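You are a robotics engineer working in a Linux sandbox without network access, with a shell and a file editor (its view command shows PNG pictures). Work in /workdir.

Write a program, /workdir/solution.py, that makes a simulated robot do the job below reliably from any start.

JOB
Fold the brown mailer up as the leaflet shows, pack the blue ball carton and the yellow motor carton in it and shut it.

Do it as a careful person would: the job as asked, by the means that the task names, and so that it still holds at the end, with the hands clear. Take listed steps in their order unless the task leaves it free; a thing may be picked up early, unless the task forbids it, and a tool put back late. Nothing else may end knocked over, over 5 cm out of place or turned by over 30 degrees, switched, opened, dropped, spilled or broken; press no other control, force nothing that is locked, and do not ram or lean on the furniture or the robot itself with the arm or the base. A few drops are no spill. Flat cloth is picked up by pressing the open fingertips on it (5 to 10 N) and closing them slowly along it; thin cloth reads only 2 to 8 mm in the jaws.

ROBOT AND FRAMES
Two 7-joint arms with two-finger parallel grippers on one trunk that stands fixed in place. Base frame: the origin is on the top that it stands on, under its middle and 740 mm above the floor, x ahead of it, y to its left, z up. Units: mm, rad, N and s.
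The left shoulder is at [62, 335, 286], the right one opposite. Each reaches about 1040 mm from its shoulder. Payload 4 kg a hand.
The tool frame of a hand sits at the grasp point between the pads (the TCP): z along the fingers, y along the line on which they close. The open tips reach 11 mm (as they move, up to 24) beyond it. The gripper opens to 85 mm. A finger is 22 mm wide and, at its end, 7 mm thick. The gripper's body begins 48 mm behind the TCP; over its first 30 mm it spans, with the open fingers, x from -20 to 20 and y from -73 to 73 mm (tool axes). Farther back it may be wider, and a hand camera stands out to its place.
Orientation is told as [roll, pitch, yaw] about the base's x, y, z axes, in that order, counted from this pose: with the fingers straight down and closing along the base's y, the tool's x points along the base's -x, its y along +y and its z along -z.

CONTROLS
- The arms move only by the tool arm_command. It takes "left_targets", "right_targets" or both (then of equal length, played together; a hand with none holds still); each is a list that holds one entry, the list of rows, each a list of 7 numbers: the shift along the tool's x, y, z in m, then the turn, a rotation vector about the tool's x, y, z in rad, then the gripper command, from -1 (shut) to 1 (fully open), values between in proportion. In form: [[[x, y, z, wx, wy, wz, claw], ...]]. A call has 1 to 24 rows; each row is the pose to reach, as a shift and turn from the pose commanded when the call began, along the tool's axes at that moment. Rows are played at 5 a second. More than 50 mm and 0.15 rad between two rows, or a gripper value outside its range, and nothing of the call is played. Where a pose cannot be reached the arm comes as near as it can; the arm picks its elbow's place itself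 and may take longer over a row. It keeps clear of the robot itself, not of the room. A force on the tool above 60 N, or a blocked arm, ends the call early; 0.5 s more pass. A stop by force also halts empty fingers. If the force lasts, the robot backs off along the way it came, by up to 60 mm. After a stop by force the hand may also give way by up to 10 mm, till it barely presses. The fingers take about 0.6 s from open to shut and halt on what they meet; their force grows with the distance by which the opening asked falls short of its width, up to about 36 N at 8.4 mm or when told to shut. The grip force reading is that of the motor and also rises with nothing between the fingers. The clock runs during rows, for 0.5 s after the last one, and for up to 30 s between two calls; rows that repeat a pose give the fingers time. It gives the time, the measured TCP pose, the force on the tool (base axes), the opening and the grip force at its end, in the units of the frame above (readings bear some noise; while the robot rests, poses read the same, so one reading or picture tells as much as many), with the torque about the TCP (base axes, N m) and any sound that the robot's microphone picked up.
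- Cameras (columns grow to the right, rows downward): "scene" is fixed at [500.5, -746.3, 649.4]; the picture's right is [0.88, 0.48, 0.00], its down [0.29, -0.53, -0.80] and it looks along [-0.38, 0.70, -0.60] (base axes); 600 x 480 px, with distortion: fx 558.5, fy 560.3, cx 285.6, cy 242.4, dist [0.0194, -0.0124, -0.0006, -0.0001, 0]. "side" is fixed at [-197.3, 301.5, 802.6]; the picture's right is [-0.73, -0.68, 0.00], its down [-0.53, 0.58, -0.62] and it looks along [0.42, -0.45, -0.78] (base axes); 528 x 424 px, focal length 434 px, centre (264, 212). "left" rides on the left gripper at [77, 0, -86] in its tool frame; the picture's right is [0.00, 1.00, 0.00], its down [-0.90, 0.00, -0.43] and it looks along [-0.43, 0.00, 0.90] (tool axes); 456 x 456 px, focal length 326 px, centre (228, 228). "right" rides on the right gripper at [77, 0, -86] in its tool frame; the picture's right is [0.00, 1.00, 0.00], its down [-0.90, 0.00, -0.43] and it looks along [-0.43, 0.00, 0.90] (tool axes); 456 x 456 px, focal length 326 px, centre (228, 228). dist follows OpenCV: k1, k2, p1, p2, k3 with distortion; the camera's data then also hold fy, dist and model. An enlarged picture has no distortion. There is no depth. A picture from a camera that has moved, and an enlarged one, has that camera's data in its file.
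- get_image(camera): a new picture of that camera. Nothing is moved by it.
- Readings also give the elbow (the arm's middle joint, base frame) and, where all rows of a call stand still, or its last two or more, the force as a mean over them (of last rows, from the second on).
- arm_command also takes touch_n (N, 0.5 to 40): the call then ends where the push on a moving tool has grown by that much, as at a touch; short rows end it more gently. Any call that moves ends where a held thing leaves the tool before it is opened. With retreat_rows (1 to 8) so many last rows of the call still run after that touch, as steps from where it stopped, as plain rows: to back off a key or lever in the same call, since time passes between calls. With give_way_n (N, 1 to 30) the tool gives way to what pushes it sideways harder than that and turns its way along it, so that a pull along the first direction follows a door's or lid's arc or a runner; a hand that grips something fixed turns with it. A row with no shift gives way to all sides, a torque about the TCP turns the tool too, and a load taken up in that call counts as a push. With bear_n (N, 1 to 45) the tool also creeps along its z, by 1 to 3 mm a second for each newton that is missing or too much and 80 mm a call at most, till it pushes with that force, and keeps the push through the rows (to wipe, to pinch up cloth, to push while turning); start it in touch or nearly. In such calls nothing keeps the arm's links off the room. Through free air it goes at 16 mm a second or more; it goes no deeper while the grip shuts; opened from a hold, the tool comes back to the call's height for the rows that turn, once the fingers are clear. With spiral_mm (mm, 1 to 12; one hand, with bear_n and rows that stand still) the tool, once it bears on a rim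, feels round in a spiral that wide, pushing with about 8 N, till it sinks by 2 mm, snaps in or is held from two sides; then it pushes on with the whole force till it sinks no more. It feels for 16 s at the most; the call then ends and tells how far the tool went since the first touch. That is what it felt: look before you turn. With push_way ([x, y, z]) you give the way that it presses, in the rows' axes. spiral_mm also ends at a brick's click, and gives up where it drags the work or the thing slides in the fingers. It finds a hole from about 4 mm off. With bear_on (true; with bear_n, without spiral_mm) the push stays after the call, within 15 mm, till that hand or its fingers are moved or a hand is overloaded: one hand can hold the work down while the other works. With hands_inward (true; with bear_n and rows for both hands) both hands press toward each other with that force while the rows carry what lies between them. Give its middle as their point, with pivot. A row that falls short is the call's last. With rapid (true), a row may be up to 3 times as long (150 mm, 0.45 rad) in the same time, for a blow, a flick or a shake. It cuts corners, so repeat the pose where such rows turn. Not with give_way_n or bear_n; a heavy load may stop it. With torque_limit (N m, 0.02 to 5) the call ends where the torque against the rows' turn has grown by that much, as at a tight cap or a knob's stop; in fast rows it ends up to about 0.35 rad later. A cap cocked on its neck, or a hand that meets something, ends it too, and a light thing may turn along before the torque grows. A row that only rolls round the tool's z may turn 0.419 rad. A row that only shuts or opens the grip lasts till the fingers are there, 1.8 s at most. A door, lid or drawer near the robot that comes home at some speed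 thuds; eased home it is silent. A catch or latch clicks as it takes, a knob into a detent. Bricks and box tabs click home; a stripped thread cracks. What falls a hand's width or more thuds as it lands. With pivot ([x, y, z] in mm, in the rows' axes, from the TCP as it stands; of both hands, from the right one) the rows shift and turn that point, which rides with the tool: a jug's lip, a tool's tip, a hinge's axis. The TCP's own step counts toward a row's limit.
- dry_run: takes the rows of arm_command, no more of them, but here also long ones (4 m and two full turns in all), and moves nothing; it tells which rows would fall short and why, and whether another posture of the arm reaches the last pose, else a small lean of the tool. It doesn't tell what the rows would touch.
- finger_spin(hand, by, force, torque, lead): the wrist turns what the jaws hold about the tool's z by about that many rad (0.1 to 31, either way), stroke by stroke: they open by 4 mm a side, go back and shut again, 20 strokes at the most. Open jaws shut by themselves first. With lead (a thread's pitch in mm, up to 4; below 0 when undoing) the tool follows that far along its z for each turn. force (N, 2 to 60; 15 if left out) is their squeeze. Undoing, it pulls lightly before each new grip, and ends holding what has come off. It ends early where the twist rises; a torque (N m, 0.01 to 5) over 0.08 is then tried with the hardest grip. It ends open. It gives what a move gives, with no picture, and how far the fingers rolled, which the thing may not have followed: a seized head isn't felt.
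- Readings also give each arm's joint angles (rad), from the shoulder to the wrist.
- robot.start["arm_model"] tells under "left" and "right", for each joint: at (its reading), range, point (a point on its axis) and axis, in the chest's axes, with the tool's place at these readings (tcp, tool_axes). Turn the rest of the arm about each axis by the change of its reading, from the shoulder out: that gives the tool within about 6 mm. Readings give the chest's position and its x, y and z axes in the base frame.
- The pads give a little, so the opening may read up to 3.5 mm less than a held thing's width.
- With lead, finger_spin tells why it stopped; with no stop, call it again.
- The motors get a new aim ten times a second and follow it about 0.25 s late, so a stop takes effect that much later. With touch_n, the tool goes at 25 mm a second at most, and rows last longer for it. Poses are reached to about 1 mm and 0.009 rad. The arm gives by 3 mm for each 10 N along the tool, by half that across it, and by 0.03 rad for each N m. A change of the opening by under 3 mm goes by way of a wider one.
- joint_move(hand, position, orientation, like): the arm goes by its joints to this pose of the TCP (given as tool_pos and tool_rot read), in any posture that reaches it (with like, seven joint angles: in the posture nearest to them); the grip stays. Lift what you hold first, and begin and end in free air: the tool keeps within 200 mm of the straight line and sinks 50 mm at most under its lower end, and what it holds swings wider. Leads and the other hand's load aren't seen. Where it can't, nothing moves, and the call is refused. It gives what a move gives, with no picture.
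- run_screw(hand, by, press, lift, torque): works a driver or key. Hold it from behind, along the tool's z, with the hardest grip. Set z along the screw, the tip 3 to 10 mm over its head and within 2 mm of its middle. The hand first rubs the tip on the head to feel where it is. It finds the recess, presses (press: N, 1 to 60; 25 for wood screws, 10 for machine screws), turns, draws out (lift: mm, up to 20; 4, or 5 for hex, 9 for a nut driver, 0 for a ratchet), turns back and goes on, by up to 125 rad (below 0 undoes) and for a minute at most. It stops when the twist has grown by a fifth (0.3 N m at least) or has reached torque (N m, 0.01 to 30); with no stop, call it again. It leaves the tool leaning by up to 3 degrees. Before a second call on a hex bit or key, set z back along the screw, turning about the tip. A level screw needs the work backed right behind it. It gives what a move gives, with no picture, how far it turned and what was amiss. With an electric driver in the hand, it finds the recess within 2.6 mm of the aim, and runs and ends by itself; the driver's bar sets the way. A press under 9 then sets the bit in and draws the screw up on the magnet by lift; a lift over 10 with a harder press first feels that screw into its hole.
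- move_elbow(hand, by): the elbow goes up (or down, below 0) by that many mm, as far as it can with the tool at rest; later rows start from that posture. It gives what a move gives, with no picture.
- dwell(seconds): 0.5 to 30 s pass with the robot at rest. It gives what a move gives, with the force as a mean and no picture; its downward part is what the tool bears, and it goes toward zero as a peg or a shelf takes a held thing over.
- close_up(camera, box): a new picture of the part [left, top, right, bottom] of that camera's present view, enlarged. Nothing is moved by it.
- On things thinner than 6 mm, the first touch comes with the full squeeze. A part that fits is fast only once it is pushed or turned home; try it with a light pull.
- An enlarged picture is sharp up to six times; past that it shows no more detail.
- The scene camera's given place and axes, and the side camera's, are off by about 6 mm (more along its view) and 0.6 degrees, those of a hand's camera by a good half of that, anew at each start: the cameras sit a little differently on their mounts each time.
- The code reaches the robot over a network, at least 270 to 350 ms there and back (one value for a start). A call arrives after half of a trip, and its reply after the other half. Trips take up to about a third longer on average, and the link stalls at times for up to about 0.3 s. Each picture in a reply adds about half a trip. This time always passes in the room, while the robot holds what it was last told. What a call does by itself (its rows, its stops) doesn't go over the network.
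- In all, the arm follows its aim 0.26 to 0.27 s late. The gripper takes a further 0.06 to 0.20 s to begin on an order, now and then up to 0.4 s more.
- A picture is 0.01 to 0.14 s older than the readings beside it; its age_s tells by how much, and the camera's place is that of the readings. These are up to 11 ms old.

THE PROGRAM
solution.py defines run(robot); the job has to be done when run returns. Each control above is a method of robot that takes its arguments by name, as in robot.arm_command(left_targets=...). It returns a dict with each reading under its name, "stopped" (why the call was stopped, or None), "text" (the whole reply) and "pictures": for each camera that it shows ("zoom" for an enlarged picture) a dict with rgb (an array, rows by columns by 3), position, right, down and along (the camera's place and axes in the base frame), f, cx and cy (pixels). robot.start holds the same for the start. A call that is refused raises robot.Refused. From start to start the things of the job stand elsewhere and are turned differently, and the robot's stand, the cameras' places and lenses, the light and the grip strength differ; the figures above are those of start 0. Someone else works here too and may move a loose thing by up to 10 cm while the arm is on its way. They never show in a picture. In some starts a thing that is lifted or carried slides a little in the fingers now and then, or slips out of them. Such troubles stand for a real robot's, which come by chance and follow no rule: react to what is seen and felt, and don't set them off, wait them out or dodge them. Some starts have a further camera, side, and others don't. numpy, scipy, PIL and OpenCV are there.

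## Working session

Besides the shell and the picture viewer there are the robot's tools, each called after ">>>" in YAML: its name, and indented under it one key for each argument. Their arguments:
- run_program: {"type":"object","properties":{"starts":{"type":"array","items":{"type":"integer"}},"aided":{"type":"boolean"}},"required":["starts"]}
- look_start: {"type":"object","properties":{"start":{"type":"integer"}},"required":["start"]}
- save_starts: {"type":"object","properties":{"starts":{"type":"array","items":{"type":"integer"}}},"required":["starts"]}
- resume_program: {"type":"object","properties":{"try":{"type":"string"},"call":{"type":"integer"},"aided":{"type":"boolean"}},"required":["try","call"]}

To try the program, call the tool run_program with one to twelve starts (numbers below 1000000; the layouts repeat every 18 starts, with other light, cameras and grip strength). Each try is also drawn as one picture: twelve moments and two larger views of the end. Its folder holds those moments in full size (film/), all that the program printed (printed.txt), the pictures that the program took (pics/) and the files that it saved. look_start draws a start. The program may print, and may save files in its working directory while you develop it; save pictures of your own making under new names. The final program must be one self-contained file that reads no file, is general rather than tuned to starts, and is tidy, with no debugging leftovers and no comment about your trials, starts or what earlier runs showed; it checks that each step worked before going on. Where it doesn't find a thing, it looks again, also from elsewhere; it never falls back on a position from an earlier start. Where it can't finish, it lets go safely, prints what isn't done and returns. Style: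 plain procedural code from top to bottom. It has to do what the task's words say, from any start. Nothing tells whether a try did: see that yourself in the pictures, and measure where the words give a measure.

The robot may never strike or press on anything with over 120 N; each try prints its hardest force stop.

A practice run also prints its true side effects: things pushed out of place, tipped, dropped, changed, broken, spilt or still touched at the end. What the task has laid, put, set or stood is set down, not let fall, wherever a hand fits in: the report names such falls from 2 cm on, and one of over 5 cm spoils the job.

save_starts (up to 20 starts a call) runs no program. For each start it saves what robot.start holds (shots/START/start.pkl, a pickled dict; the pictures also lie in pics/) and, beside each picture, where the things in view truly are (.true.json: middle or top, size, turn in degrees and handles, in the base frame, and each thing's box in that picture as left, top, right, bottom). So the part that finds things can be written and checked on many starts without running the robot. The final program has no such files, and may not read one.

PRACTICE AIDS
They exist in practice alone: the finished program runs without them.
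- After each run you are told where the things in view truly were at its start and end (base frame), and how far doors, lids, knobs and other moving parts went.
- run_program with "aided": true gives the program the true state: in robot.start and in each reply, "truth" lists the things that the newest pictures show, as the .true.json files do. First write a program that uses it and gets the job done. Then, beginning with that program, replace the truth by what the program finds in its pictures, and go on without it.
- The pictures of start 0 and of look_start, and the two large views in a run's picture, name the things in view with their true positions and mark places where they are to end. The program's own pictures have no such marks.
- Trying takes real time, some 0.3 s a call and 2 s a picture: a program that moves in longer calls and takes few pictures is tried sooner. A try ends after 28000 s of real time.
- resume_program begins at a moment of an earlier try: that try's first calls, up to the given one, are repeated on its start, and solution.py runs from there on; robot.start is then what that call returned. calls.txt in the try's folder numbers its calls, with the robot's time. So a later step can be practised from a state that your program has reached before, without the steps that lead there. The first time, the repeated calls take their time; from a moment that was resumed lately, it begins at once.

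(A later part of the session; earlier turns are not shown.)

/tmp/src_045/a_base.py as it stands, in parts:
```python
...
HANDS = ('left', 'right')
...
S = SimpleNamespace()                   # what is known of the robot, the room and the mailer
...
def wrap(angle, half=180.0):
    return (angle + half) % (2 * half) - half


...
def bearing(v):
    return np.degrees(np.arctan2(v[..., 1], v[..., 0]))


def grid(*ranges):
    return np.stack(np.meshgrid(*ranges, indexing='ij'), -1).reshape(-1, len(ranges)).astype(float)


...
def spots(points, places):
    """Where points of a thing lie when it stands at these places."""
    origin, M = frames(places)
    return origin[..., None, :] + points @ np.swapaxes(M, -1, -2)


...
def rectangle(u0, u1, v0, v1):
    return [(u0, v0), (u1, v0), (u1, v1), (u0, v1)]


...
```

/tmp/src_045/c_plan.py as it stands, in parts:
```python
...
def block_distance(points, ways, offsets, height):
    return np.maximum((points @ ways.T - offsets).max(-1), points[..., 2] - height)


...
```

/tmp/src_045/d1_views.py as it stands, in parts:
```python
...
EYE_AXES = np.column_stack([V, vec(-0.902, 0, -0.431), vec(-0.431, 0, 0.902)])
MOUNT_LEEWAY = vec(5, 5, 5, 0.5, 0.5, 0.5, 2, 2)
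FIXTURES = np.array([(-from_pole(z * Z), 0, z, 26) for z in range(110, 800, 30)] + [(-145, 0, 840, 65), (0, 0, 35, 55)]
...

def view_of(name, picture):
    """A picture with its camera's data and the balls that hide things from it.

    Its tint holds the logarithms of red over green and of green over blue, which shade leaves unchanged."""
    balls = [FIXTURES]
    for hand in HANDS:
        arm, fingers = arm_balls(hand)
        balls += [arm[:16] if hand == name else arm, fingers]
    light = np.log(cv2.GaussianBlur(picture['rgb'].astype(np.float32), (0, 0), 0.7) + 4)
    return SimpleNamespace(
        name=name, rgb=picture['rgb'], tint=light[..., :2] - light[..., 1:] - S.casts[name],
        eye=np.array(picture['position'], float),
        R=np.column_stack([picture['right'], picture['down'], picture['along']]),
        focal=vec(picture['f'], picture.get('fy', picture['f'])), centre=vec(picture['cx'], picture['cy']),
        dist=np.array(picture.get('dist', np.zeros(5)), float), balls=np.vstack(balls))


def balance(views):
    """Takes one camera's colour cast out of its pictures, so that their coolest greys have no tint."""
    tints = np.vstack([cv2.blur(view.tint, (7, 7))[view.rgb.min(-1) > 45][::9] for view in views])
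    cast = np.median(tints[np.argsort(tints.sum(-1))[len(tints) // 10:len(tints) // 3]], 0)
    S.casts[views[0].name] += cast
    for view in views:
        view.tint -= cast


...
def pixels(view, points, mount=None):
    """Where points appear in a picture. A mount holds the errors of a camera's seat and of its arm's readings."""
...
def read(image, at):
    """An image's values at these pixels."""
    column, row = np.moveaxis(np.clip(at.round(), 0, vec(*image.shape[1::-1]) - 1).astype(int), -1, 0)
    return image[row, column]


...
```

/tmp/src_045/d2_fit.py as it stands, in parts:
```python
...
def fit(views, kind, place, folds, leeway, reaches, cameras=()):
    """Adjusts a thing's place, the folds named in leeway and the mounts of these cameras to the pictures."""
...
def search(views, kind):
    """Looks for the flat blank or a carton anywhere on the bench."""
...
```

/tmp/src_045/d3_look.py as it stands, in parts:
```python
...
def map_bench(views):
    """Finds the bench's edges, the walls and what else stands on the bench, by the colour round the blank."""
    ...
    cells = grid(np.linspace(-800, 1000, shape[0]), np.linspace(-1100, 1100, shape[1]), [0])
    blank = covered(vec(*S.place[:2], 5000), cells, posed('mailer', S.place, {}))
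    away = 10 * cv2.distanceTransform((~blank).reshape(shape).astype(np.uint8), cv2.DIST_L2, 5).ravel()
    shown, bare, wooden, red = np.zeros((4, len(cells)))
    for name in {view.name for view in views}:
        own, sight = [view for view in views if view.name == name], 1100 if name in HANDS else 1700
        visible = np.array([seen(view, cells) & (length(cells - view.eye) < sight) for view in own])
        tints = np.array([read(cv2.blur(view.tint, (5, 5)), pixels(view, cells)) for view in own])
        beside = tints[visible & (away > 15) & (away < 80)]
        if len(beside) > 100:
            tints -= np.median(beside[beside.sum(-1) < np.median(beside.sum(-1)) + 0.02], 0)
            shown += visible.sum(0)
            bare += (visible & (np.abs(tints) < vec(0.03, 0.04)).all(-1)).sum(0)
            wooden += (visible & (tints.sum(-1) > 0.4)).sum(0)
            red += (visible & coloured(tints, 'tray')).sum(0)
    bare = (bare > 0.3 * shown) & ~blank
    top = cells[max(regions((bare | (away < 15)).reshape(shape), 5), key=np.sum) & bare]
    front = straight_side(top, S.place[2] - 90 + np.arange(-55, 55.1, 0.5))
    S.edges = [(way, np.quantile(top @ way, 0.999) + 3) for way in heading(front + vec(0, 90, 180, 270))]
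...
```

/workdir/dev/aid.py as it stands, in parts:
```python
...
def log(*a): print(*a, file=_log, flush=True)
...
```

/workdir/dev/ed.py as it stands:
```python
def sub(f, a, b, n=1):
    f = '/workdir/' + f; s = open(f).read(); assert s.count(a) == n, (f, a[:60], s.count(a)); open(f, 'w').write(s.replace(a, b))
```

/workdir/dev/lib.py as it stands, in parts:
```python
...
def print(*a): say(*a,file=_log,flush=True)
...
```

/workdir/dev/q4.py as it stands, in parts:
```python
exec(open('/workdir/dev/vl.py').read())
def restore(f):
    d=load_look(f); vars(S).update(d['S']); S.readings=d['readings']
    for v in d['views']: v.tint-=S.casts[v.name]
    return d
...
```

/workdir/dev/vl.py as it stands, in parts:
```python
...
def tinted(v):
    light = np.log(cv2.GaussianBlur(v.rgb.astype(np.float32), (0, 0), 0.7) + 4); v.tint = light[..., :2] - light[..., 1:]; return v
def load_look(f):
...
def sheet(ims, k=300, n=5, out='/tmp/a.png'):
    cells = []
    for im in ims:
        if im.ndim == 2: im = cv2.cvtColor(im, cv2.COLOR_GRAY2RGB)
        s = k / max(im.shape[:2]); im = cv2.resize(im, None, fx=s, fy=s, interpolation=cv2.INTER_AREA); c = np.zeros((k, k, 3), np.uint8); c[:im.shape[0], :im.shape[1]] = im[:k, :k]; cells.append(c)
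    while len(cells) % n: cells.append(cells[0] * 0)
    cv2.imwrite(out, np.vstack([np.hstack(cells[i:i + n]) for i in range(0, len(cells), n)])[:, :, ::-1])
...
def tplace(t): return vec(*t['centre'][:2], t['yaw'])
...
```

View /tmp/a.png

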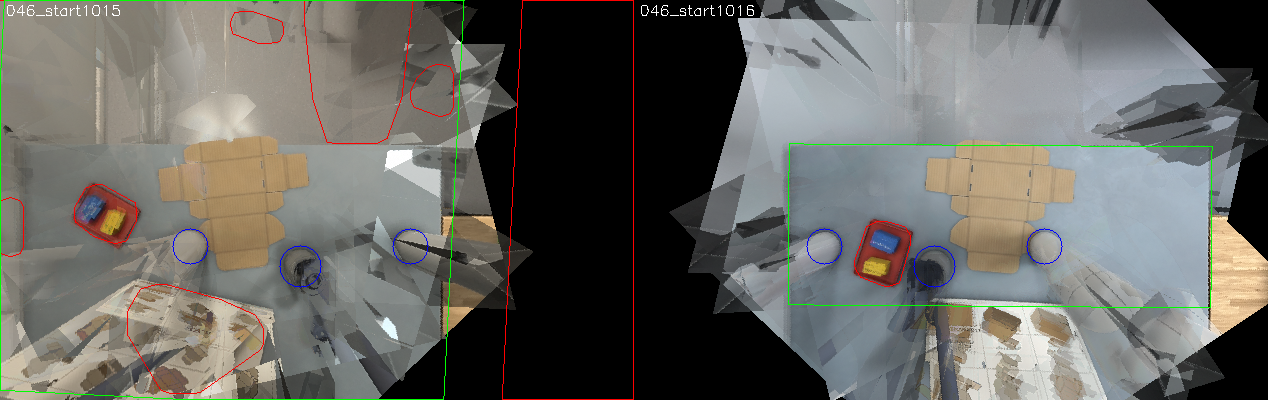

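```bash
cd /workdir && cat > /tmp/q41.py <<'EOF'
import sys
exec(open('/workdir/dev/q4.py').read())
d=restore(sys.argv[1])
print([v.name for v in d['views']], S.casts)
sheet([v.rgb for v in d['views']],k=280,n=6)
EOF
python /tmp/q41.py runs/046_start1015/look001.pkl; ls runs/*/look001.pkl | wc -l; ls runs/*/look001.pkl | sed 's/runs.//; s/.look001.pkl//' | tr '\n' ' '; du -sh runs; df -h /workdir | tail -1; nproc
```

```text
['right', 'right', 'right', 'right', 'right', 'right', 'scene', 'side', 'left', 'left', 'left', 'left', 'left', 'left', 'scene', 'side'] {'scene': array([-0.,  0.], dtype=float32), 'right': array([-0.,  0.], dtype=float32), 'left': array([-0., -0.], dtype=float32), 'side': array([0., 0.], dtype=float32)}
83
032_start8 033_start8 034_start0 034_start11 034_start2 034_start6 035_start0 035_start1 035_start2 035_start4 035_start6 035_start9 036_start0 036_start1 036_start16 036_start2 036_start4 036_start6 036_start8 036_start9 037_start0 037_start16 037_start2 037_start3 037_start4 037_start5 037_start6 037_start9 038_start11 038_start15 039_start22 039_start24 039_start25 039_start27 039_start28 039_start29 039_start30 039_start31 039_start32 039_start33 039_start35 040_start28 041_start36 041_start37 041_start38 041_start39 041_start41 041_start44 041_start46 041_start47 041_start48 041_start49 041_start51 041_start52 042_start55 042_start58 042_start60 042_start61 042_start62 042_start63 042_start65 042_start66 042_start67 042_start69 042_start70 042_start71 043_start58 044_start72 044_start74 044_start75 044_start76 044_start77 044_start78 044_start81 044_start82 044_start83 044_start85 044_start86 044_start87 046_start1015 046_start1016 046_start1020 046_start1023 7.0G	runs
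/dev/vda        252G  8.4G   73G  11% /
2
```

View /tmp/a.png

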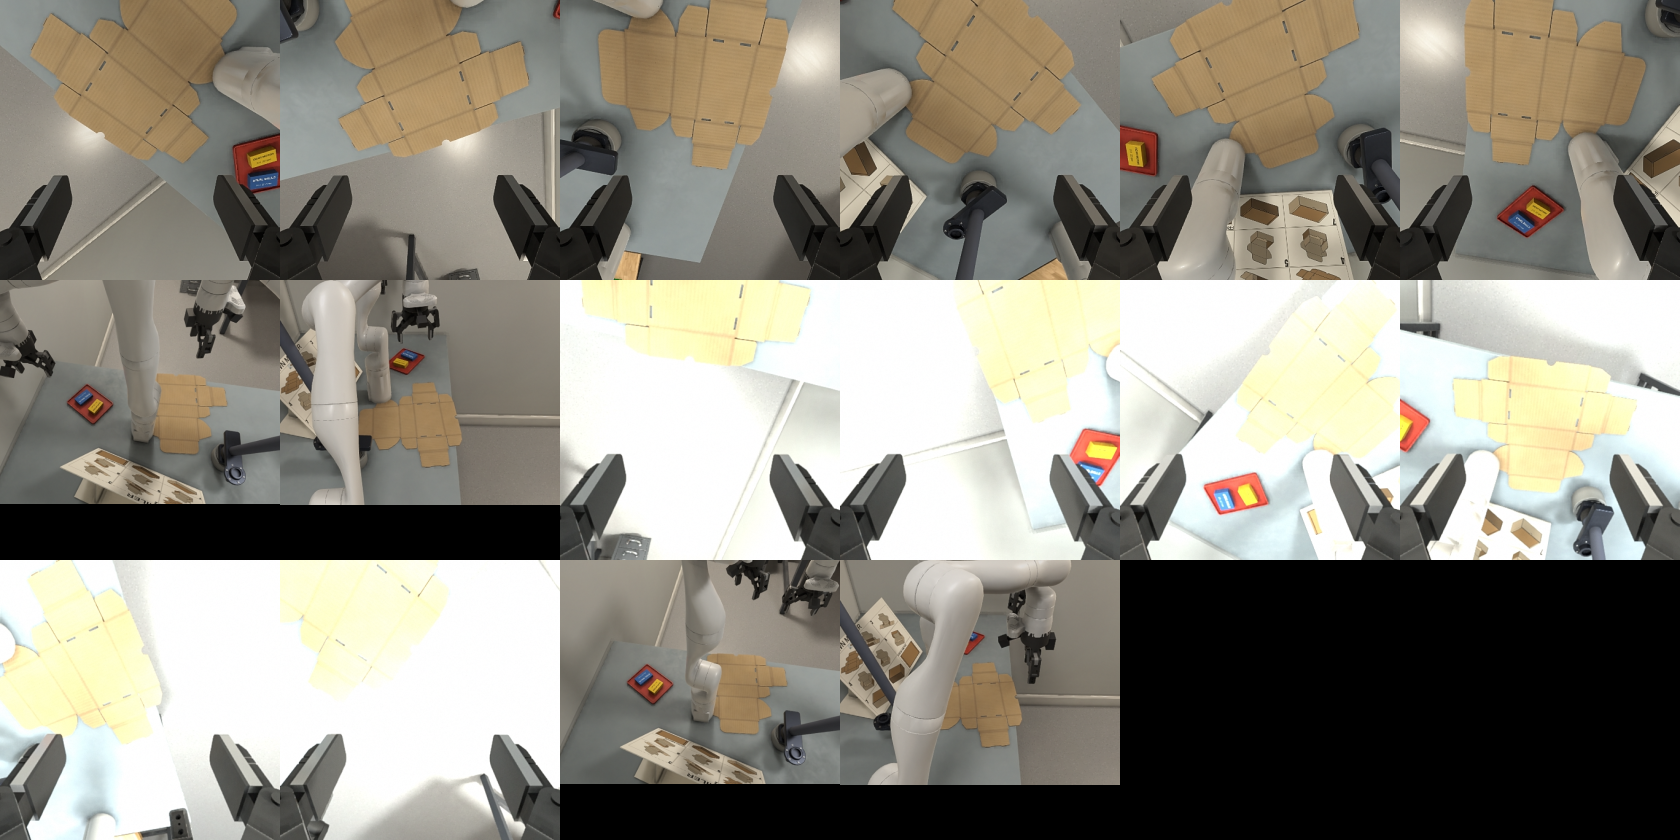

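```bash
cd /workdir && cat src/d2_fit.py; cat > /tmp/q42.py <<'EOF'
import glob,cv2,numpy as np,os
seen={}
for r in sorted(glob.glob('/workdir/runs/*_start*')):
    n=int(r.split('start')[-1]); 
    if len(glob.glob(r+'/pics/*.png'))>20: seen[n]=r
out=[]
for n,r in sorted(seen.items()):
    row={}
    for cam in ('left','right','scene','side'):
        fs=sorted(glob.glob(r+f'/pics/*_{cam}.png'))[:8]
        if fs:
            ims=[cv2.imread(f) for f in fs]
            row[cam]=(np.median([(im.max(-1)>250).mean() for im in ims]), np.median([np.median(im) for im in ims]), np.median(ims[0]))
    out.append((n,row))
for n,row in out:
    if any(v[0]>0.03 or v[1]<55 for v in row.values()): print(n,{k:(round(v[0],2),int(v[1]),int(v[2])) for k,v in row.items()})
print(len(out))
for cam in ('left','right','scene','side'):
    print(cam, np.percentile([row[cam][1] for n,row in out if cam in row],[0,5,25,50,75,95,100]), np.percentile([row[cam][2] for n,row in out if cam in row],[0,5,25,50,75,95,100]))
EOF
python /tmp/q42.py
```

```text
# ---------------------------------------------------------------- matching shapes to pictures

def make_solid(outline, height):
    """The bounding planes of an upright prism, and points along its edges with the edges' directions."""
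    corners = np.array([(u, v, 0.0) for u, v in outline])
    sides = np.roll(corners, -1, 0) - corners
    normals = unit(np.cross(sides, Z))
    normals *= np.sign(dot(normals, corners - corners.mean(0)))[:, None]
    points, ways = [], []
    for corner, side in zip(corners, sides):
        count = int(round(length(side) / 10))
        for k, z in product(range(count), (0, height)):
            points.append(corner + side * (k + 0.5) / count + z * Z)
            ways.append(unit(side))
    return SimpleNamespace(normals=np.vstack([normals, Z, -Z]), offsets=np.r_[dot(normals, corners), height, 0],
                           points=np.array(points), ways=np.array(ways))


def block_solid(long, wide, high):
    return {'whole': make_solid(rectangle(-long / 2, long / 2, -wide / 2, wide / 2), high)}


SHAPES = {'mailer': {name: make_solid(panel[3], CARD) for name, panel in PANELS.items()},
          **{name: block_solid(*size) for name, size in CARTONS.items()}}


def posed(kind, place, folds):
    """A thing's solids, each with its turn and shift in the base frame."""
    origin, M = frames(place)
    parts = panel_frames(folds) if kind == 'mailer' else {'whole': (np.eye(3), CARD * Z)}
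    return [(SHAPES[kind][name], M @ R, origin + M @ t) for name, (R, t) in parts.items()]


def edge_points(solids):
    return np.vstack([solid.points @ R.T + t for solid, R, t in solids])


def covered(eye, points, solids, depth=np.inf):
    """Which rays from the eye through the points meet a solid, within depth times the point's distance."""
    met = np.zeros(len(points), bool)
    for solid, R, t in solids:
        normals = solid.normals @ R.T
        rate = normals @ (points - eye).T + 1e-9
        crossing = (solid.offsets + normals @ (t - eye))[:, None] / rate
        met |= np.where(rate < 0, crossing, 0).max(0) < np.where(rate > 0, crossing, depth).min(0).clip(None, depth)
    return met


def silhouette(eye, solids):
    """The numbers of the edge points that lie on a thing's outline as seen from the eye, and their outward ways."""
    points = edge_points(solids)
    across = unit(np.cross(points - eye, np.vstack([solid.ways @ R.T for solid, R, _ in solids])))
    numbers, outward = np.tile(np.arange(len(points)), 2), np.vstack([across, -across])
    for offset in (0.2, 3.5, 7, -4):
        keep = covered(eye, points[numbers] + offset * outward, solids) == (offset < 0)
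        numbers, outward = numbers[keep], outward[keep]
    return numbers, outward


def outline_in(view, kind, solids):
    """The same for the part of the outline that a picture shows, with the points themselves."""
    numbers, outward = silhouette(view.eye, solids)
    points = edge_points(solids)[numbers]
    keep = seen(view, points + 4 * outward) & seen(view, points - 4 * outward)
    if kind != 'mailer':
        keep &= ~covered(view.eye, points + 2 * outward + Z, posed('mailer', S.place, S.folds), 0.99)
    return numbers[keep], outward[keep], points[keep]


def agreement(views, kind, place, folds):
    """How many points of a thing's outline the pictures bear out, and how many they show in all."""
    solids, good, count = posed(kind, place, folds), 0, 0
    for view in views:
        _, outward, points = outline_in(view, kind, solids)
        gap = np.maximum(3.5, 2.5 * length(points - view.eye) / view.focal[0])[:, None] * outward
        inside, outside = (coloured(read(view.tint, pixels(view, points + s * gap)), kind) for s in (-1, 1))
        good, count = good + np.sum(inside & ~outside), count + len(points)
    return good, count


def rank(views, kind, places, folds, slack):
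    """These places for a thing, sorted by how well its outline, give or take slack, suits the pictures."""
    score, middle = np.zeros(len(places)), places.mean(0)
    origin, M = frames(middle)
    solids = posed(kind, np.zeros(3), folds)
    for view in views:
        numbers, outward = silhouette(M.T @ (view.eye - origin) if any(folds.values()) else 2000 * Z, solids)
        pick = np.linspace(0, len(numbers) - 1, 60).astype(int)
        points, outward = edge_points(solids)[numbers[pick]], outward[pick]
        mask = np.pad(coloured(view.tint, kind)[1:-1, 1:-1], 1).astype(np.int8)
        for part in np.array_split(np.arange(len(places)), 1 + len(places) // 4000):
            inside, outside = (pixels(view, spots(points + s * slack * outward, places[part])) for s in (-1, 1))
            score[part] += ((read(mask, inside) - read(mask, outside)) * framed(view, outside)).sum(-1)
    return places[np.argsort(-score)]


def find_edges(view, kind, solids, reach):
    """Looks across each point of the outline, reach mm either way, for the step in colour.

    Returns the points' numbers, the pixels of the steps and the vectors that turn a miss in pixels into mm."""
    numbers, outward, points = outline_in(view, kind, solids)
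    if not len(numbers):
        return numbers, np.zeros((0, 2)), np.zeros((0, 2))
    at = pixels(view, points)
    across = pixels(view, points + outward) - at
    along = unit(pixels(view, points + np.cross(outward, unit(points - view.eye))) - at)
    across -= along * dot(across, along)[:, None]
    span = np.maximum(reach * length(across), 2.5)
    offsets = np.arange(-int(span.max()) - 4, int(span.max()) + 4.1, 0.5)
    line = (at[:, None] + offsets[:, None] * unit(across)[:, None]).astype(np.float32)
    tint = cv2.remap(view.tint, line, None, cv2.INTER_LINEAR, borderMode=cv2.BORDER_REPLICATE)
    level = strength(tint, kind)
    step = cv2.filter2D(level, -1, np.float32([[1, 2, 2, 2, 1, 0, -1, -2, -2, -2, -1]]) / 8)
    valid = coloured(np.roll(tint, 5, 1), kind) & ~coloured(np.roll(tint, -5, 1), kind)
    merit = np.where(valid & (np.abs(offsets) <= span[:, None]), step * (1 - 0.3 * np.abs(offsets) / span[:, None]), 0)
    best = merit.argmax(1)
    weights = np.maximum(step, 1e-6) ** 3 * (np.abs(offsets - offsets[best][:, None]) <= 2)
    found = at + (weights @ offsets / weights.sum(1))[:, None] * unit(across)
    keep = merit.max(1) > 0.08
    return numbers[keep], found[keep], (across / dot(across, across)[:, None])[keep]


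def fit(views, kind, place, folds, leeway, reaches, cameras=()):
    """Adjusts a thing's place, the folds named in leeway and the mounts of these cameras to the pictures."""
    def unpack(x):
        mounts = dict(zip(cameras, x[3 + len(leeway):].reshape(-1, len(MOUNT_LEEWAY))))
        return x[:3], {**folds, **dict(zip(leeway, x[3:]))}, {**S.mounts, **mounts}

    def misses(x):
        at, angles, mounts = unpack(x)
        points = edge_points(posed(kind, at, angles))
        return np.concatenate([dot(pixels(view, points[numbers], mounts[view.name]) - found, scale)
                               for view, (numbers, found, scale) in zip(views, edges)])

    x = np.concatenate([place, [folds.get(name, 0.0) for name in leeway]] + [S.mounts[name] for name in cameras])
    prior = np.r_[x[:3 + len(leeway)], np.zeros(len(MOUNT_LEEWAY) * len(cameras))]
    stiffness = np.concatenate([[20, 20, 8], list(leeway.values())] + [MOUNT_LEEWAY] * len(cameras)) ** -2.0
    for reach in reaches:
        solids = posed(kind, *unpack(x)[:2])
        edges = [find_edges(view, kind, solids, reach) for view in views]
        trust = np.concatenate([np.full(len(edge[0]), 0.5 if view.name in HANDS else 0.05)
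                                for view, edge in zip(views, edges)])
        miss, change = misses(x), np.zeros(len(x))
        slopes = np.column_stack([misses(x + 0.05 * unit_step) - miss for unit_step in np.eye(len(x))]) / 0.05
        for scale in np.geomspace(reach, max(1.0, reach / 5), 8):
            weights = trust / (1 + ((miss + slopes @ change) / scale) ** 2) ** 2
            normal = slopes.T @ (weights[:, None] * slopes) + np.diag(stiffness)
            change = -np.linalg.solve(normal, slopes.T @ (weights * miss) + stiffness * (x - prior))
        x = x + change
        place, folds, S.mounts = unpack(x)
    good, count = agreement(views, kind, place, folds)
    doubt = length(np.sqrt(np.diag(np.linalg.inv(normal)))[:3] * vec(1, 1, 2))
    return SimpleNamespace(place=place, folds=folds, good=good, count=count, share=good / (count + 5), doubt=doubt)


def best_fit(views, kind, ranked, folds, leeway, reaches):
    """Fits a thing from the first few distinct places of a ranking and keeps the best result."""
    results = []
    while len(ranked) and len(results) < 4:
        results.append(fit(views, kind, ranked[0], folds, leeway, reaches))
        ranked = ranked[apart(ranked, ranked[0]) > 45]
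    return max(results, key=lambda result: 1.5 * result.good - 0.5 * result.count, default=None)


def cells_of(views, kind, spacing, height):
    """The points of a level grid at which most pictures show the colour of a thing."""
    cells = grid(range(-600, 901, spacing), range(-900, 901, spacing), [height])
    votes = np.zeros(len(cells))
    for view in views:
        at = pixels(view, cells)
        votes += framed(view, at) * coloured(read(view.tint, at), kind)
    return cells[votes >= max(1, votes.max() / 2)]


def search(views, kind):
    """Looks for the flat blank or a carton anywhere on the bench."""
    spacing, height, slack = (24, 3, 18) if kind == 'mailer' else (8, 14, 7)
    turns = range(-180, 180, 8) if kind == 'mailer' else range(0, 180, 15)
    cells = cells_of(views, kind, spacing, height)
    if not len(cells):
        return None
    places = np.vstack([cells * vec(1, 1, 0) + turn * Z for turn in turns])
    return best_fit(views, kind, rank(views, kind, places, {}, slack), {}, {}, (1.5 * slack, slack, 6, 4))
3 {'left': (np.float64(0.0), 126, 124), 'right': (np.float64(0.0), 123, 123), 'scene': (np.float64(0.0), 148, 146), 'side': (np.float64(0.05), 163, 162)}
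15 {'left': (np.float64(0.03), 158, 163), 'right': (np.float64(0.0), 138, 135), 'scene': (np.float64(0.01), 147, 148), 'side': (np.float64(0.02), 149, 149)}
16 {'left': (np.float64(0.0), 150, 153), 'right': (np.float64(0.01), 171, 173), 'scene': (np.float64(0.03), 151, 152), 'side': (np.float64(0.04), 171, 171)}
24 {'left': (np.float64(0.0), 138, 126), 'right': (np.float64(0.0), 130, 130), 'scene': (np.float64(0.0), 149, 151), 'side': (np.float64(0.04), 171, 170)}
25 {'left': (np.float64(0.0), 142, 123), 'right': (np.float64(0.0), 143, 144), 'scene': (np.float64(0.0), 161, 163), 'side': (np.float64(0.08), 185, 191)}
28 {'left': (np.float64(0.0), 160, 149), 'right': (np.float64(0.0), 151, 169), 'scene': (np.float64(0.05), 175, 180), 'side': (np.float64(0.02), 168, 168)}
29 {'left': (np.float64(0.02), 153, 161), 'right': (np.float64(0.03), 140, 147), 'scene': (np.float64(0.0), 148, 146), 'side': (np.float64(0.0), 147, 145)}
35 {'left': (np.float64(0.0), 148, 157), 'right': (np.float64(0.0), 153, 162), 'scene': (np.float64(0.04), 179, 178), 'side': (np.float64(0.0), 161, 162)}
44 {'left': (np.float64(0.0), 154, 164), 'right': (np.float64(0.0), 138, 137), 'scene': (np.float64(0.05), 167, 171), 'side': (np.float64(0.05), 148, 149)}
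47 {'left': (np.float64(0.0), 136, 151), 'right': (np.float64(0.0), 139, 121), 'scene': (np.float64(0.0), 140, 138), 'side': (np.float64(0.04), 154, 153)}
48 {'left': (np.float64(0.0), 136, 135), 'right': (np.float64(0.0), 158, 163), 'scene': (np.float64(0.06), 174, 175), 'side': (np.float64(0.05), 145, 145)}
51 {'left': (np.float64(0.0), 150, 155), 'right': (np.float64(0.04), 160, 160), 'scene': (np.float64(0.0), 163, 163), 'side': (np.float64(0.01), 162, 162)}
52 {'left': (np.float64(0.02), 162, 161), 'right': (np.float64(0.0), 164, 165), 'scene': (np.float64(0.04), 191, 191), 'side': (np.float64(0.03), 172, 173)}
58 {'left': (np.float64(0.05), 174, 159), 'right': (np.float64(0.0), 148, 159), 'scene': (np.float64(0.02), 157, 159), 'side': (np.float64(0.08), 170, 170)}
72 {'left': (np.float64(0.17), 207, 209), 'right': (np.float64(0.02), 170, 171), 'scene': (np.float64(0.0), 140, 138), 'side': (np.float64(0.0), 126, 128)}
81 {'left': (np.float64(0.0), 136, 147), 'right': (np.float64(0.0), 135, 130), 'scene': (np.float64(0.05), 166, 166), 'side': (np.float64(0.05), 173, 175)}
83 {'left': (np.float64(0.05), 144, 160), 'right': (np.float64(0.0), 117, 117), 'scene': (np.float64(0.0), 133, 133), 'side': (np.float64(0.22), 190, 198)}
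1015 {'left': (np.float64(0.7), 253, 235), 'right': (np.float64(0.0), 126, 129), 'scene': (np.float64(0.0), 123, 123), 'side': (np.float64(0.0), 123, 125)}
1017 {'left': (np.float64(0.0), 146, 140), 'right': (np.float64(0.0), 148, 146), 'scene': (np.float64(0.0), 151, 151), 'side': (np.float64(0.05), 182, 183)}
1023 {'left': (np.float64(0.0), 142, 142), 'right': (np.float64(0.0), 122, 119), 'scene': (np.float64(0.0), 143, 141), 'side': (np.float64(0.06), 177, 177)}
1024 {'left': (np.float64(0.0), 146, 155), 'right': (np.float64(0.0), 148, 146), 'scene': (np.float64(0.0), 172, 173), 'side': (np.float64(0.08), 181, 182)}
71
left [109.5  124.5  133.75 142.5  151.25 169.75 253.5 ] [ 98.  113.  134.5 144.  159.  171.  235. ]
right [117.5  123.5  132.5  140.   152.75 163.75 171.  ] [117.  120.  132.5 144.  158.5 174.  185. ]
scene [120.   127.25 140.75 148.5  161.25 173.75 191.  ] [120.  129.  141.  148.  161.5 174.  191. ]
side [113.5  123.5  143.   152.5  162.75 179.25 190.5 ] [116.  124.  144.  153.  162.  179.5 198. ]
```

```bash
cd /workdir && cat > /tmp/q43.py <<'EOF'
exec(open('/workdir/dev/q4.py').read())
fs=sorted(glob.glob('runs/045_start1015/pics/*_left.png'))
print(len(fs))
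ims=[cv2.imread(f)[:,:,::-1] for f in fs]
print([int(np.median(i)) for i in ims])
sheet([ims[i] for i in [0,1]+list(range(8,len(ims)))][:12],k=240,n=6)
d=restore('runs/046_start1015/look001.pkl')
pts=spots(grid((-60,0,60),(-80,0,80,160),[3]),d['true_place'])
for v in d['views']:
    if v.name in HANDS:
        at=pixels(v,pts); ok=seen(v,pts); print(v.name, read(v.rgb,at)[ok][::4].tolist())
EOF
python /tmp/q43.py
```

```text
23
[235, 252, 254, 254, 253, 236, 254, 254, 254, 224, 225, 232, 239, 228, 228, 252, 254, 254, 254, 224, 215, 253, 254]
right [[161, 134, 94], [166, 138, 97], [162, 134, 94]]
right [[177, 146, 103], [183, 152, 107], [178, 147, 103]]
right [[172, 143, 100], [180, 150, 106], [172, 143, 100]]
right [[161, 134, 93], [167, 139, 98], [162, 134, 95]]
right [[163, 135, 94], [172, 143, 101], [167, 138, 97]]
right [[169, 140, 98], [179, 148, 105], [173, 143, 100]]
left [[254, 255, 205], [253, 249, 181]]
left [[255, 255, 227], [255, 255, 203], [254, 253, 211]]
left [[255, 255, 237], [255, 255, 221], [255, 255, 202]]
left [[255, 255, 204], [255, 255, 194], [254, 243, 179]]
left [[255, 254, 219], [255, 254, 209], [255, 255, 195]]
left [[255, 254, 240], [255, 255, 230], [254, 255, 213]]
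```

View /tmp/a.png

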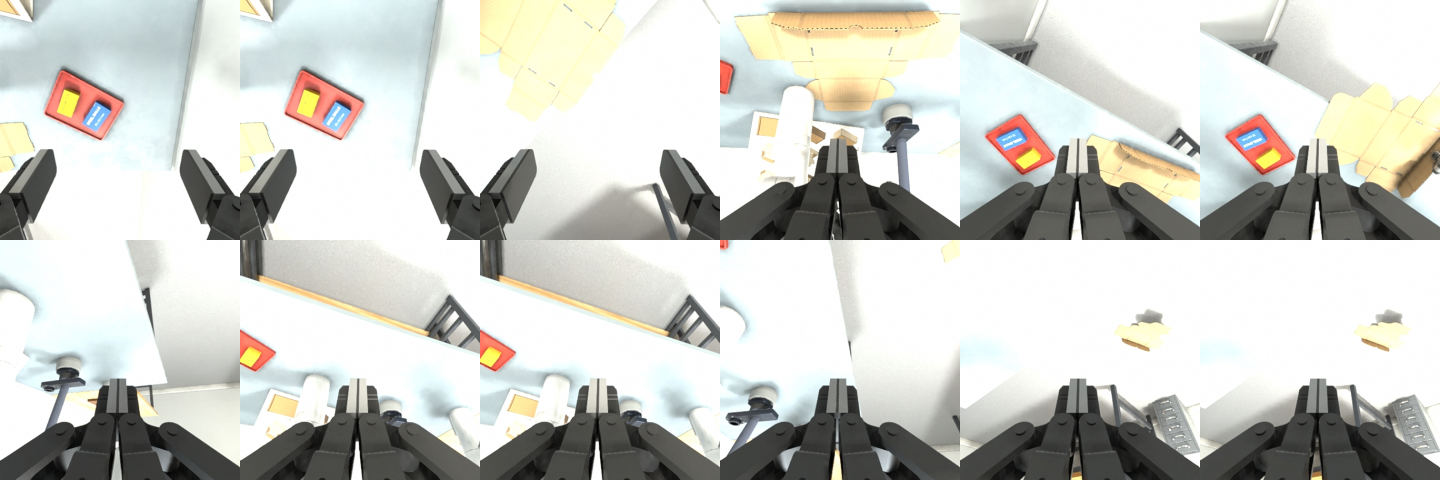

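```bash
cd /workdir && cat > /tmp/e1.py <<'EOF'
import sys; sys.path.insert(0,'/workdir/dev')
from ed import sub
f='src/d1_views.py'
sub(f,'''def view_of(name, picture):
    """A picture with its camera's data and the balls that hide things from it.

    Its tint holds the logarithms of red over green and of green over blue, which shade leaves unchanged."""
''','''def tint_of(rgb):
    """The logarithms of red over green and of green over blue, which shade leaves unchanged.

    Where a colour is burnt out, its share is guessed from what is left of the others."""
    rgb = cv2.GaussianBlur(rgb.astype(np.float32), (0, 0), 0.7)
    (red, green), burnt = np.moveaxis(-np.diff(np.log(rgb + 4)), -1, 0), rgb > BURNT
    green = np.where(burnt[..., 2], np.minimum(green, 0.6 * red), green)
    green = np.where(burnt[..., 1], np.maximum(green, np.minimum(2 * green, 0.36)), green)
    red = np.where(burnt[..., 0], np.maximum(red, np.minimum(0.55 * green, 0.2)), red)
    return np.dstack([red, green])


def view_of(name, picture):
    """A picture with its camera's data and the balls that hide things from it."""
''')
sub(f,'''    light = np.log(cv2.GaussianBlur(picture['rgb'].astype(np.float32), (0, 0), 0.7) + 4)
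''','')
sub(f,"tint=light[..., :2] - light[..., 1:] - S.casts[name]","tint=tint_of(picture['rgb']) - S.casts[name]")
sub(f,'''    tints = np.vstack([cv2.blur(view.tint, (7, 7))[view.rgb.min(-1) > 45][::9] for view in views])
''','''    tints = np.vstack([cv2.blur(view.tint, (7, 7))[(view.rgb.min(-1) > 45) & (view.rgb.max(-1) < BURNT)][::9]
                       for view in views])
''')
sub(f,'''MOUNT_LEEWAY =''','''BURNT = 248                             # a brighter colour in a picture may have been cut off
MOUNT_LEEWAY =''')
f='src/d3_look.py'
sub(f,'''        beside = tints[visible & (away > 15) & (away < 80)]
        if len(beside) > 100:
''','''        burnt = np.array([read(view.rgb, pixels(view, cells)).max(-1) > BURNT for view in own])
        ring, visible = visible & (away > 15) & (away < 80), visible & ~burnt
        beside = tints[ring & visible]
        if len(beside) > max(100, 0.6 * ring.sum()):
''')
sub('dev/vl.py',"    light = np.log(cv2.GaussianBlur(v.rgb.astype(np.float32), (0, 0), 0.7) + 4); v.tint = light[..., :2] - light[..., 1:]; return v","    v.tint = tint_of(v.rgb); return v")
EOF
python /tmp/e1.py; cat > /tmp/q44.py <<'EOF'
"""Whole survey evaluation from the pickles: balance, search, fit, map. args: gaincam gain files"""
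import sys
exec(open('/workdir/dev/q4.py').read())
TRUE={0:362,1:380,2:363,3:375,4:330,5:365,6:373,7:355,8:360,9:320,10:405,11:130,12:360,13:350,14:365,15:130,16:420,17:410}
def redo(f,cam=None,gain=1.0,refit=True):
    d=restore(f); views=d['views']
    for v in views:
        if v.name==cam: v.rgb=np.clip(v.rgb*gain,0,255).astype(np.uint8)
        v.tint=tint_of(v.rgb)-(0 if v.name in HANDS else S.casts[v.name])
    for h in HANDS:
        S.casts[h]=np.zeros(2,np.float32); balance([v for v in views if v.name==h])
    share=0
    if refit:
        S.mounts={k:np.zeros(8) for k in S.mounts}
        found=search([v for v in views if v.name in HANDS],'mailer')
        found=fit(views,'mailer',found.place,{}, {}, (25,18,12,8,5,4,3),tuple(S.mounts)); S.place=found.place; share=found.share
    map_bench(views)
    return d,share
def line(f,d,share):
    n=int(f.split('start')[1].split('/')[0]); o=[e[1] for e in S.edges]
    t=d['truth'].get('mailer leaflet'); lf=''
    if 'leaflet' in S.blocks and t:
        c=spots(np.array([(u,v,0.) for u,v in rectangle(-210,210,-96,96)]),tplace(t)); lf=f'{block_distance(c,*S.blocks["leaflet"]).max():.0f}'
    return f'{f.split("/")[1]:14} L{n%18:<2} sh{share:.2f} err{wrap(S.place-d["true_place"]) if d["true_place"] is not None else ""} a{bearing(S.edges[0][0]):.0f} df{o[0]-TRUE[n%18]:.0f} D{o[0]+o[2]:.0f} L{o[1]+o[3]:.0f} w{len(S.walls)} lf{lf} {[int(b[2]) for b in S.blocks.values()]}'
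if __name__=='__main__':
    cam,gain=sys.argv[1],float(sys.argv[2])
    for f in sys.argv[4:]:
        d,share=redo(f,cam,gain,sys.argv[3]=='1'); print(line(f,d,share),flush=True)
EOF
time python /tmp/q44.py none 1 1 runs/046*/look001.pkl runs/044_start72/look001.pkl runs/044_start83/look001.pkl
```

```text
046_start1015  L7  sh0.94 err[ 2.1 -0.   0.2] a-0 df10 D787 L1256 w2 lf [12, 270, 25]
046_start1016  L8  sh0.98 err[0.2 0.1 0.1] a-0 df8 D486 L1272 w2 lf [12, 25]
046_start1020  L12 sh0.98 err[-1.3  1.1 -0.4] a-0 df9 D803 L1256 w3 lf [270, 25]
046_start1023  L15 sh0.98 err[ 0.7 -0.6  0.2] a-180 df-7 D808 L1258 w2 lf-7 [12, 270, 25]
044_start72    L0  sh0.98 err[ 0.   0.8 -0.4] a-0 df6 D788 L1266 w2 lf [12, 270, 25]
044_start83    L11 sh0.99 err[ 0.7  0.3 -0. ] a179 df-12 D807 L1252 w2 lf-6 [12, 270, 25]
real	0m31.896s
user	0m40.297s
sys	0m1.523s
```

```bash
cd /workdir && time python /tmp/q44.py none 1 0 runs/0{39,41,42,43,44}*/look001.pkl | sed 's/sh0.00 //; s/err\[[^]]*\]//' | sort -k2,2 -V
```

```text
041_start36    L0   a0 df6 D807 L1257 w2 lf [12, 270, 25]
041_start37    L1   a1 df-13 D794 L1276 w2 lf [12, 270, 25]
042_start55    L1   a-1 df-10 D807 L1261 w2 lf [12, 270, 25]
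041_start38    L2   a-0 df1 D797 L1256 w2 lf [12, 270, 25, 270]
041_start39    L3   a0 df-2 D807 L1253 w3 lf [270, 25]
039_start22    L4   a-45 df40 D797 L1273 w2 lf [12, 270, 25]
042_start58    L4   a-45 df35 D801 L1265 w2 lf [12, 270, 25]
041_start41    L5   a-0 df-1 D794 L1257 w2 lf [12, 270, 25]
039_start24    L6   a-45 df-5 D804 L1258 w2 lf [12, 270, 25]
042_start60    L6   a-45 df-9 D799 L1267 w2 lf [12, 270, 25]
039_start25    L7   a1 df16 D805 L1267 w2 lf [12, 270, 25]
042_start61    L7   a0 df19 D808 L1257 w2 lf [12, 270, 25]
041_start44    L8   a-0 df4 D797 L1266 w2 lf [12, 270, 25]
042_start62    L8   a0 df12 D796 L1266 w2 lf [12, 270, 25]
039_start27    L9   a0 df2 D806 L1258 w2 lf [12, 270, 25]
042_start63    L9   a-0 df-4 D796 L1266 w2 lf [12, 270, 25]
039_start28    L10  a-0 df19 D808 L1266 w2 lf [12, 270, 25]
041_start46    L10  a1 df17 D797 L1276 w2 lf [12, 270, 25]
039_start29    L11  a-179 df-7 D796 L1269 w2 lf-2 [12, 270, 25]
041_start47    L11  a180 df-7 D807 L1256 w2 lf-7 [12, 270, 270, 25]
042_start65    L11  a179 df-5 D804 L1258 w2 lf-6 [12, 270, 25]
039_start30    L12  a0 df13 D775 L1256 w3 lf [270, 25]
041_start48    L12  a-0 df9 D804 L1257 w2 lf [12, 270, 25]
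042_start66    L12  a-0 df9 D775 L1257 w2 lf [12, 270, 25]
039_start31    L13  a-45 df20 D803 L1259 w2 lf [12, 270, 25]
041_start49    L13  a-45 df14 D799 L1265 w2 lf [12, 270, 25]
042_start67    L13  a-45 df17 D799 L1266 w2 lf [12, 270, 25]
039_start32    L14  a-0 df3 D803 L1262 w2 lf [12, 270, 25]
039_start33    L15  a-180 df-7 D806 L1256 w2 lf0 [12, 270, 25]
041_start51    L15  a-180 df-16 D798 L1266 w2 lf-5 [12, 270, 25]
042_start69    L15  a-180 df-7 D808 L1259 w2 lf-6 [12, 270, 25]
041_start52    L16  a-0 df-5 D799 L1265 w2 lf [12, 270, 25]
042_start70    L16  a-0 df-6 D798 L1265 w2 lf [12, 270, 25]
039_start35    L17  a1 df8 D798 L1274 w2 lf [12, 270, 25]
042_start71    L17  a0 df12 D805 L1257 w2 lf [12, 270, 25]Traceback (most recent call last):
  File "/tmp/q44.py", line 28, in <module>
    d,share=redo(f,cam,gain,sys.argv[3]=='1'); print(line(f,d,share),flush=True)
            ~~~~^^^^^^^^^^^^^^^^^^^^^^^^^^^^^
  File "/tmp/q44.py", line 11, in redo
    S.casts[h]=np.zeros(2,np.float32); balance([v for v in views if v.name==h])
                                       ~~~~~~~^^^^^^^^^^^^^^^^^^^^^^^^^^^^^^^^^
  File "<string>", line 753, in balance
    return _nx.concatenate(arrs, 0, dtype=dtype, casting=casting)
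           ~~~~~~~~~~~~~~~^^^^^^^^^^^^^^^^^^^^^^^^^^^^^^^^^^^^^^^
ValueError: need at least one array to concatenate

real	0m48.133s
user	1m13.785s
sys	0m6.234s
```

```bash
cd /workdir && python /tmp/q41.py runs/046_start1016/look001.pkl; python /tmp/q44.py none 1 0 runs/044*/look001.pkl | sed 's/sh0.00 //; s/err\[[^]]*\]//'; grep -n -B6 -A3 "leant" runs/046_start1016/log.txt | cut -c1-330 | head -40
```

```text
['right', 'right', 'right', 'right', 'right', 'right', 'scene', 'side', 'left', 'left', 'left', 'left', 'left', 'left', 'scene', 'side'] {'scene': array([-0.1, -0.1], dtype=float32), 'right': array([-0.1, -0.1], dtype=float32), 'left': array([-0.1, -0.1], dtype=float32), 'side': array([-0.1, -0.1], dtype=float32)}
044_start72    L0   a-0 df6 D788 L1257 w2 lf [12, 270, 25]
044_start74    L2   a-0 df1 D796 L1266 w2 lf [12, 270, 25]
044_start75    L3   a-1 df3 D811 L1257 w2 lf [12, 270, 25]
044_start76    L4   a-44 df43 D802 L1276 w2 lf [12, 270, 25]
044_start77    L5   a-0 df9 D810 L1264 w2 lf [12, 270, 25]
044_start78    L6   a-45 df-8 D799 L1259 w2 lf [12, 270, 25]
044_start81    L9   a0 df4 D797 L1257 w2 lf [12, 270, 25]
044_start82    L10  a1 df17 D718 L1268 w2 lf [12, 270, 25, 270]
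044_start83    L11  a179 df-12 D807 L1252 w2 lf-6 [12, 270, 25]
044_start85    L13  a-45 df19 D795 L1267 w2 lf [12, 270, 25]
044_start86    L14  a-0 df3 D800 L1256 w2 lf [12, 270, 25]
044_start87    L15  a179 df-12 D801 L1260 w2 lf-6 [12, 270, 25]
223-#269 701/575 arm_c pack>let_go r tip[-56 -55  77] F[-0.2 -0.7  0.4] w30.1 q[ 0.   0.3  0.   2.3 -0.4  0.5  1.8] front=90 back=88 +fe=90 +be=90 +o=90 +t=89 +i=91 -fe=90 -be=90 -o=90 -t=88 -i=91 @306,-200,85  
224-#270 702/577 arm_c pack>let_go>rise r tip[-58 -56 276] F[-1.  -0.7 -0.5] w30.1 q[ 0.1 -0.   0.1  1.9 -0.2  1.2  1.5] front=90 back=88 +fe=90 +be=90 +o=90 +t=89 +i=91 -fe=90 -be=90 -o=90 -t=88 -i=91 @306,-200,85  
225-  search blue look022 3 [ 81.5 139.   72. ] 68/70 doubt 3.7 ([82.0, 139.0, 13.0], 67.0, 0)
226-  choose 1 0.0s [ 306.4 -199.3   84.4] side 0 margin 45 score 35 {'work': 'right'} {'work': 0} {'work': 0.0}
227-  detour left [ 1.6  0.7  1.1  1.3 -0.6  1.5 -0.5] [ 0.4  0.5  0.5  1.5 -0.6  1.7 -0. ] [-0.3 -0.   0.   1.8  0.   1.4 -0. ] [406. 188. 284.]
228-#274 706/584 joint park>travel>swing_to l tip[384 -53 264] F[-1.2 -0.   0.5] w0.2 q[ 0.4  0.5  0.5  1.5 -0.6  1.7 -0. ] front=90 back=88 +fe=90 +be=90 +o=90 +t=89 +i=91 -fe=90 -be=90 -o=90 -t=88 -i=91 @306,-200,85  
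229:#275 708/586 joint park>travel>swing_to l tip[508 -17 287] F[-0.7  0.7  0. ] w0.2 q[ 0.   0.2  0.2  1.7 -0.3  1.5 -0. ] front=90 back=88 +fe=90 +be=90 +o=90 +t=89 +i=91 -fe=90 -be=90 -o=90 -t=88 -i=91 @306,-200,85 stopped (left hand): the arm was blocked; the commanded pose is now the measured one ['the left forearm leant on
230-!! back_off Blocked('the left arm was stopped on its way (stopped (left hand): the arm was blocked; the commanded pose is now the measured one)')
231:#276 710/591 joint park>travel>swing_to r tip[-113 -186  317] F[ 0.4 -0.3  0.8] w30.1 q[ 0.   0.3  0.   1.4 -0.   1.4  0. ] front=90 back=88 +fe=90 +be=90 +o=90 +t=89 +i=91 -fe=90 -be=90 -o=90 -t=88 -i=91 @306,-200,85  ['the left forearm leant on something, up to 6 N']
232-  look023 ['sc', 'si', 'le', 'ri'] 308/318 doubt 0.6 1.2s [ 0.2 -0.7 -0.6] {}
233-  search blue look024 3 [ 79.8 138.4  65.3] 51/53 doubt 4.3 ([82.0, 139.0, 13.0], 67.0, 0)
234-  detour left [ 0.   0.2  0.2  1.7 -0.3  1.5 -0. ] [ 0.8  0.6  0.9  1.7 -0.   1.7 -0.1] [ 1.7  0.2  1.4  1.7 -0.3  1.7 -0.3] [314. 328. 271.]
```

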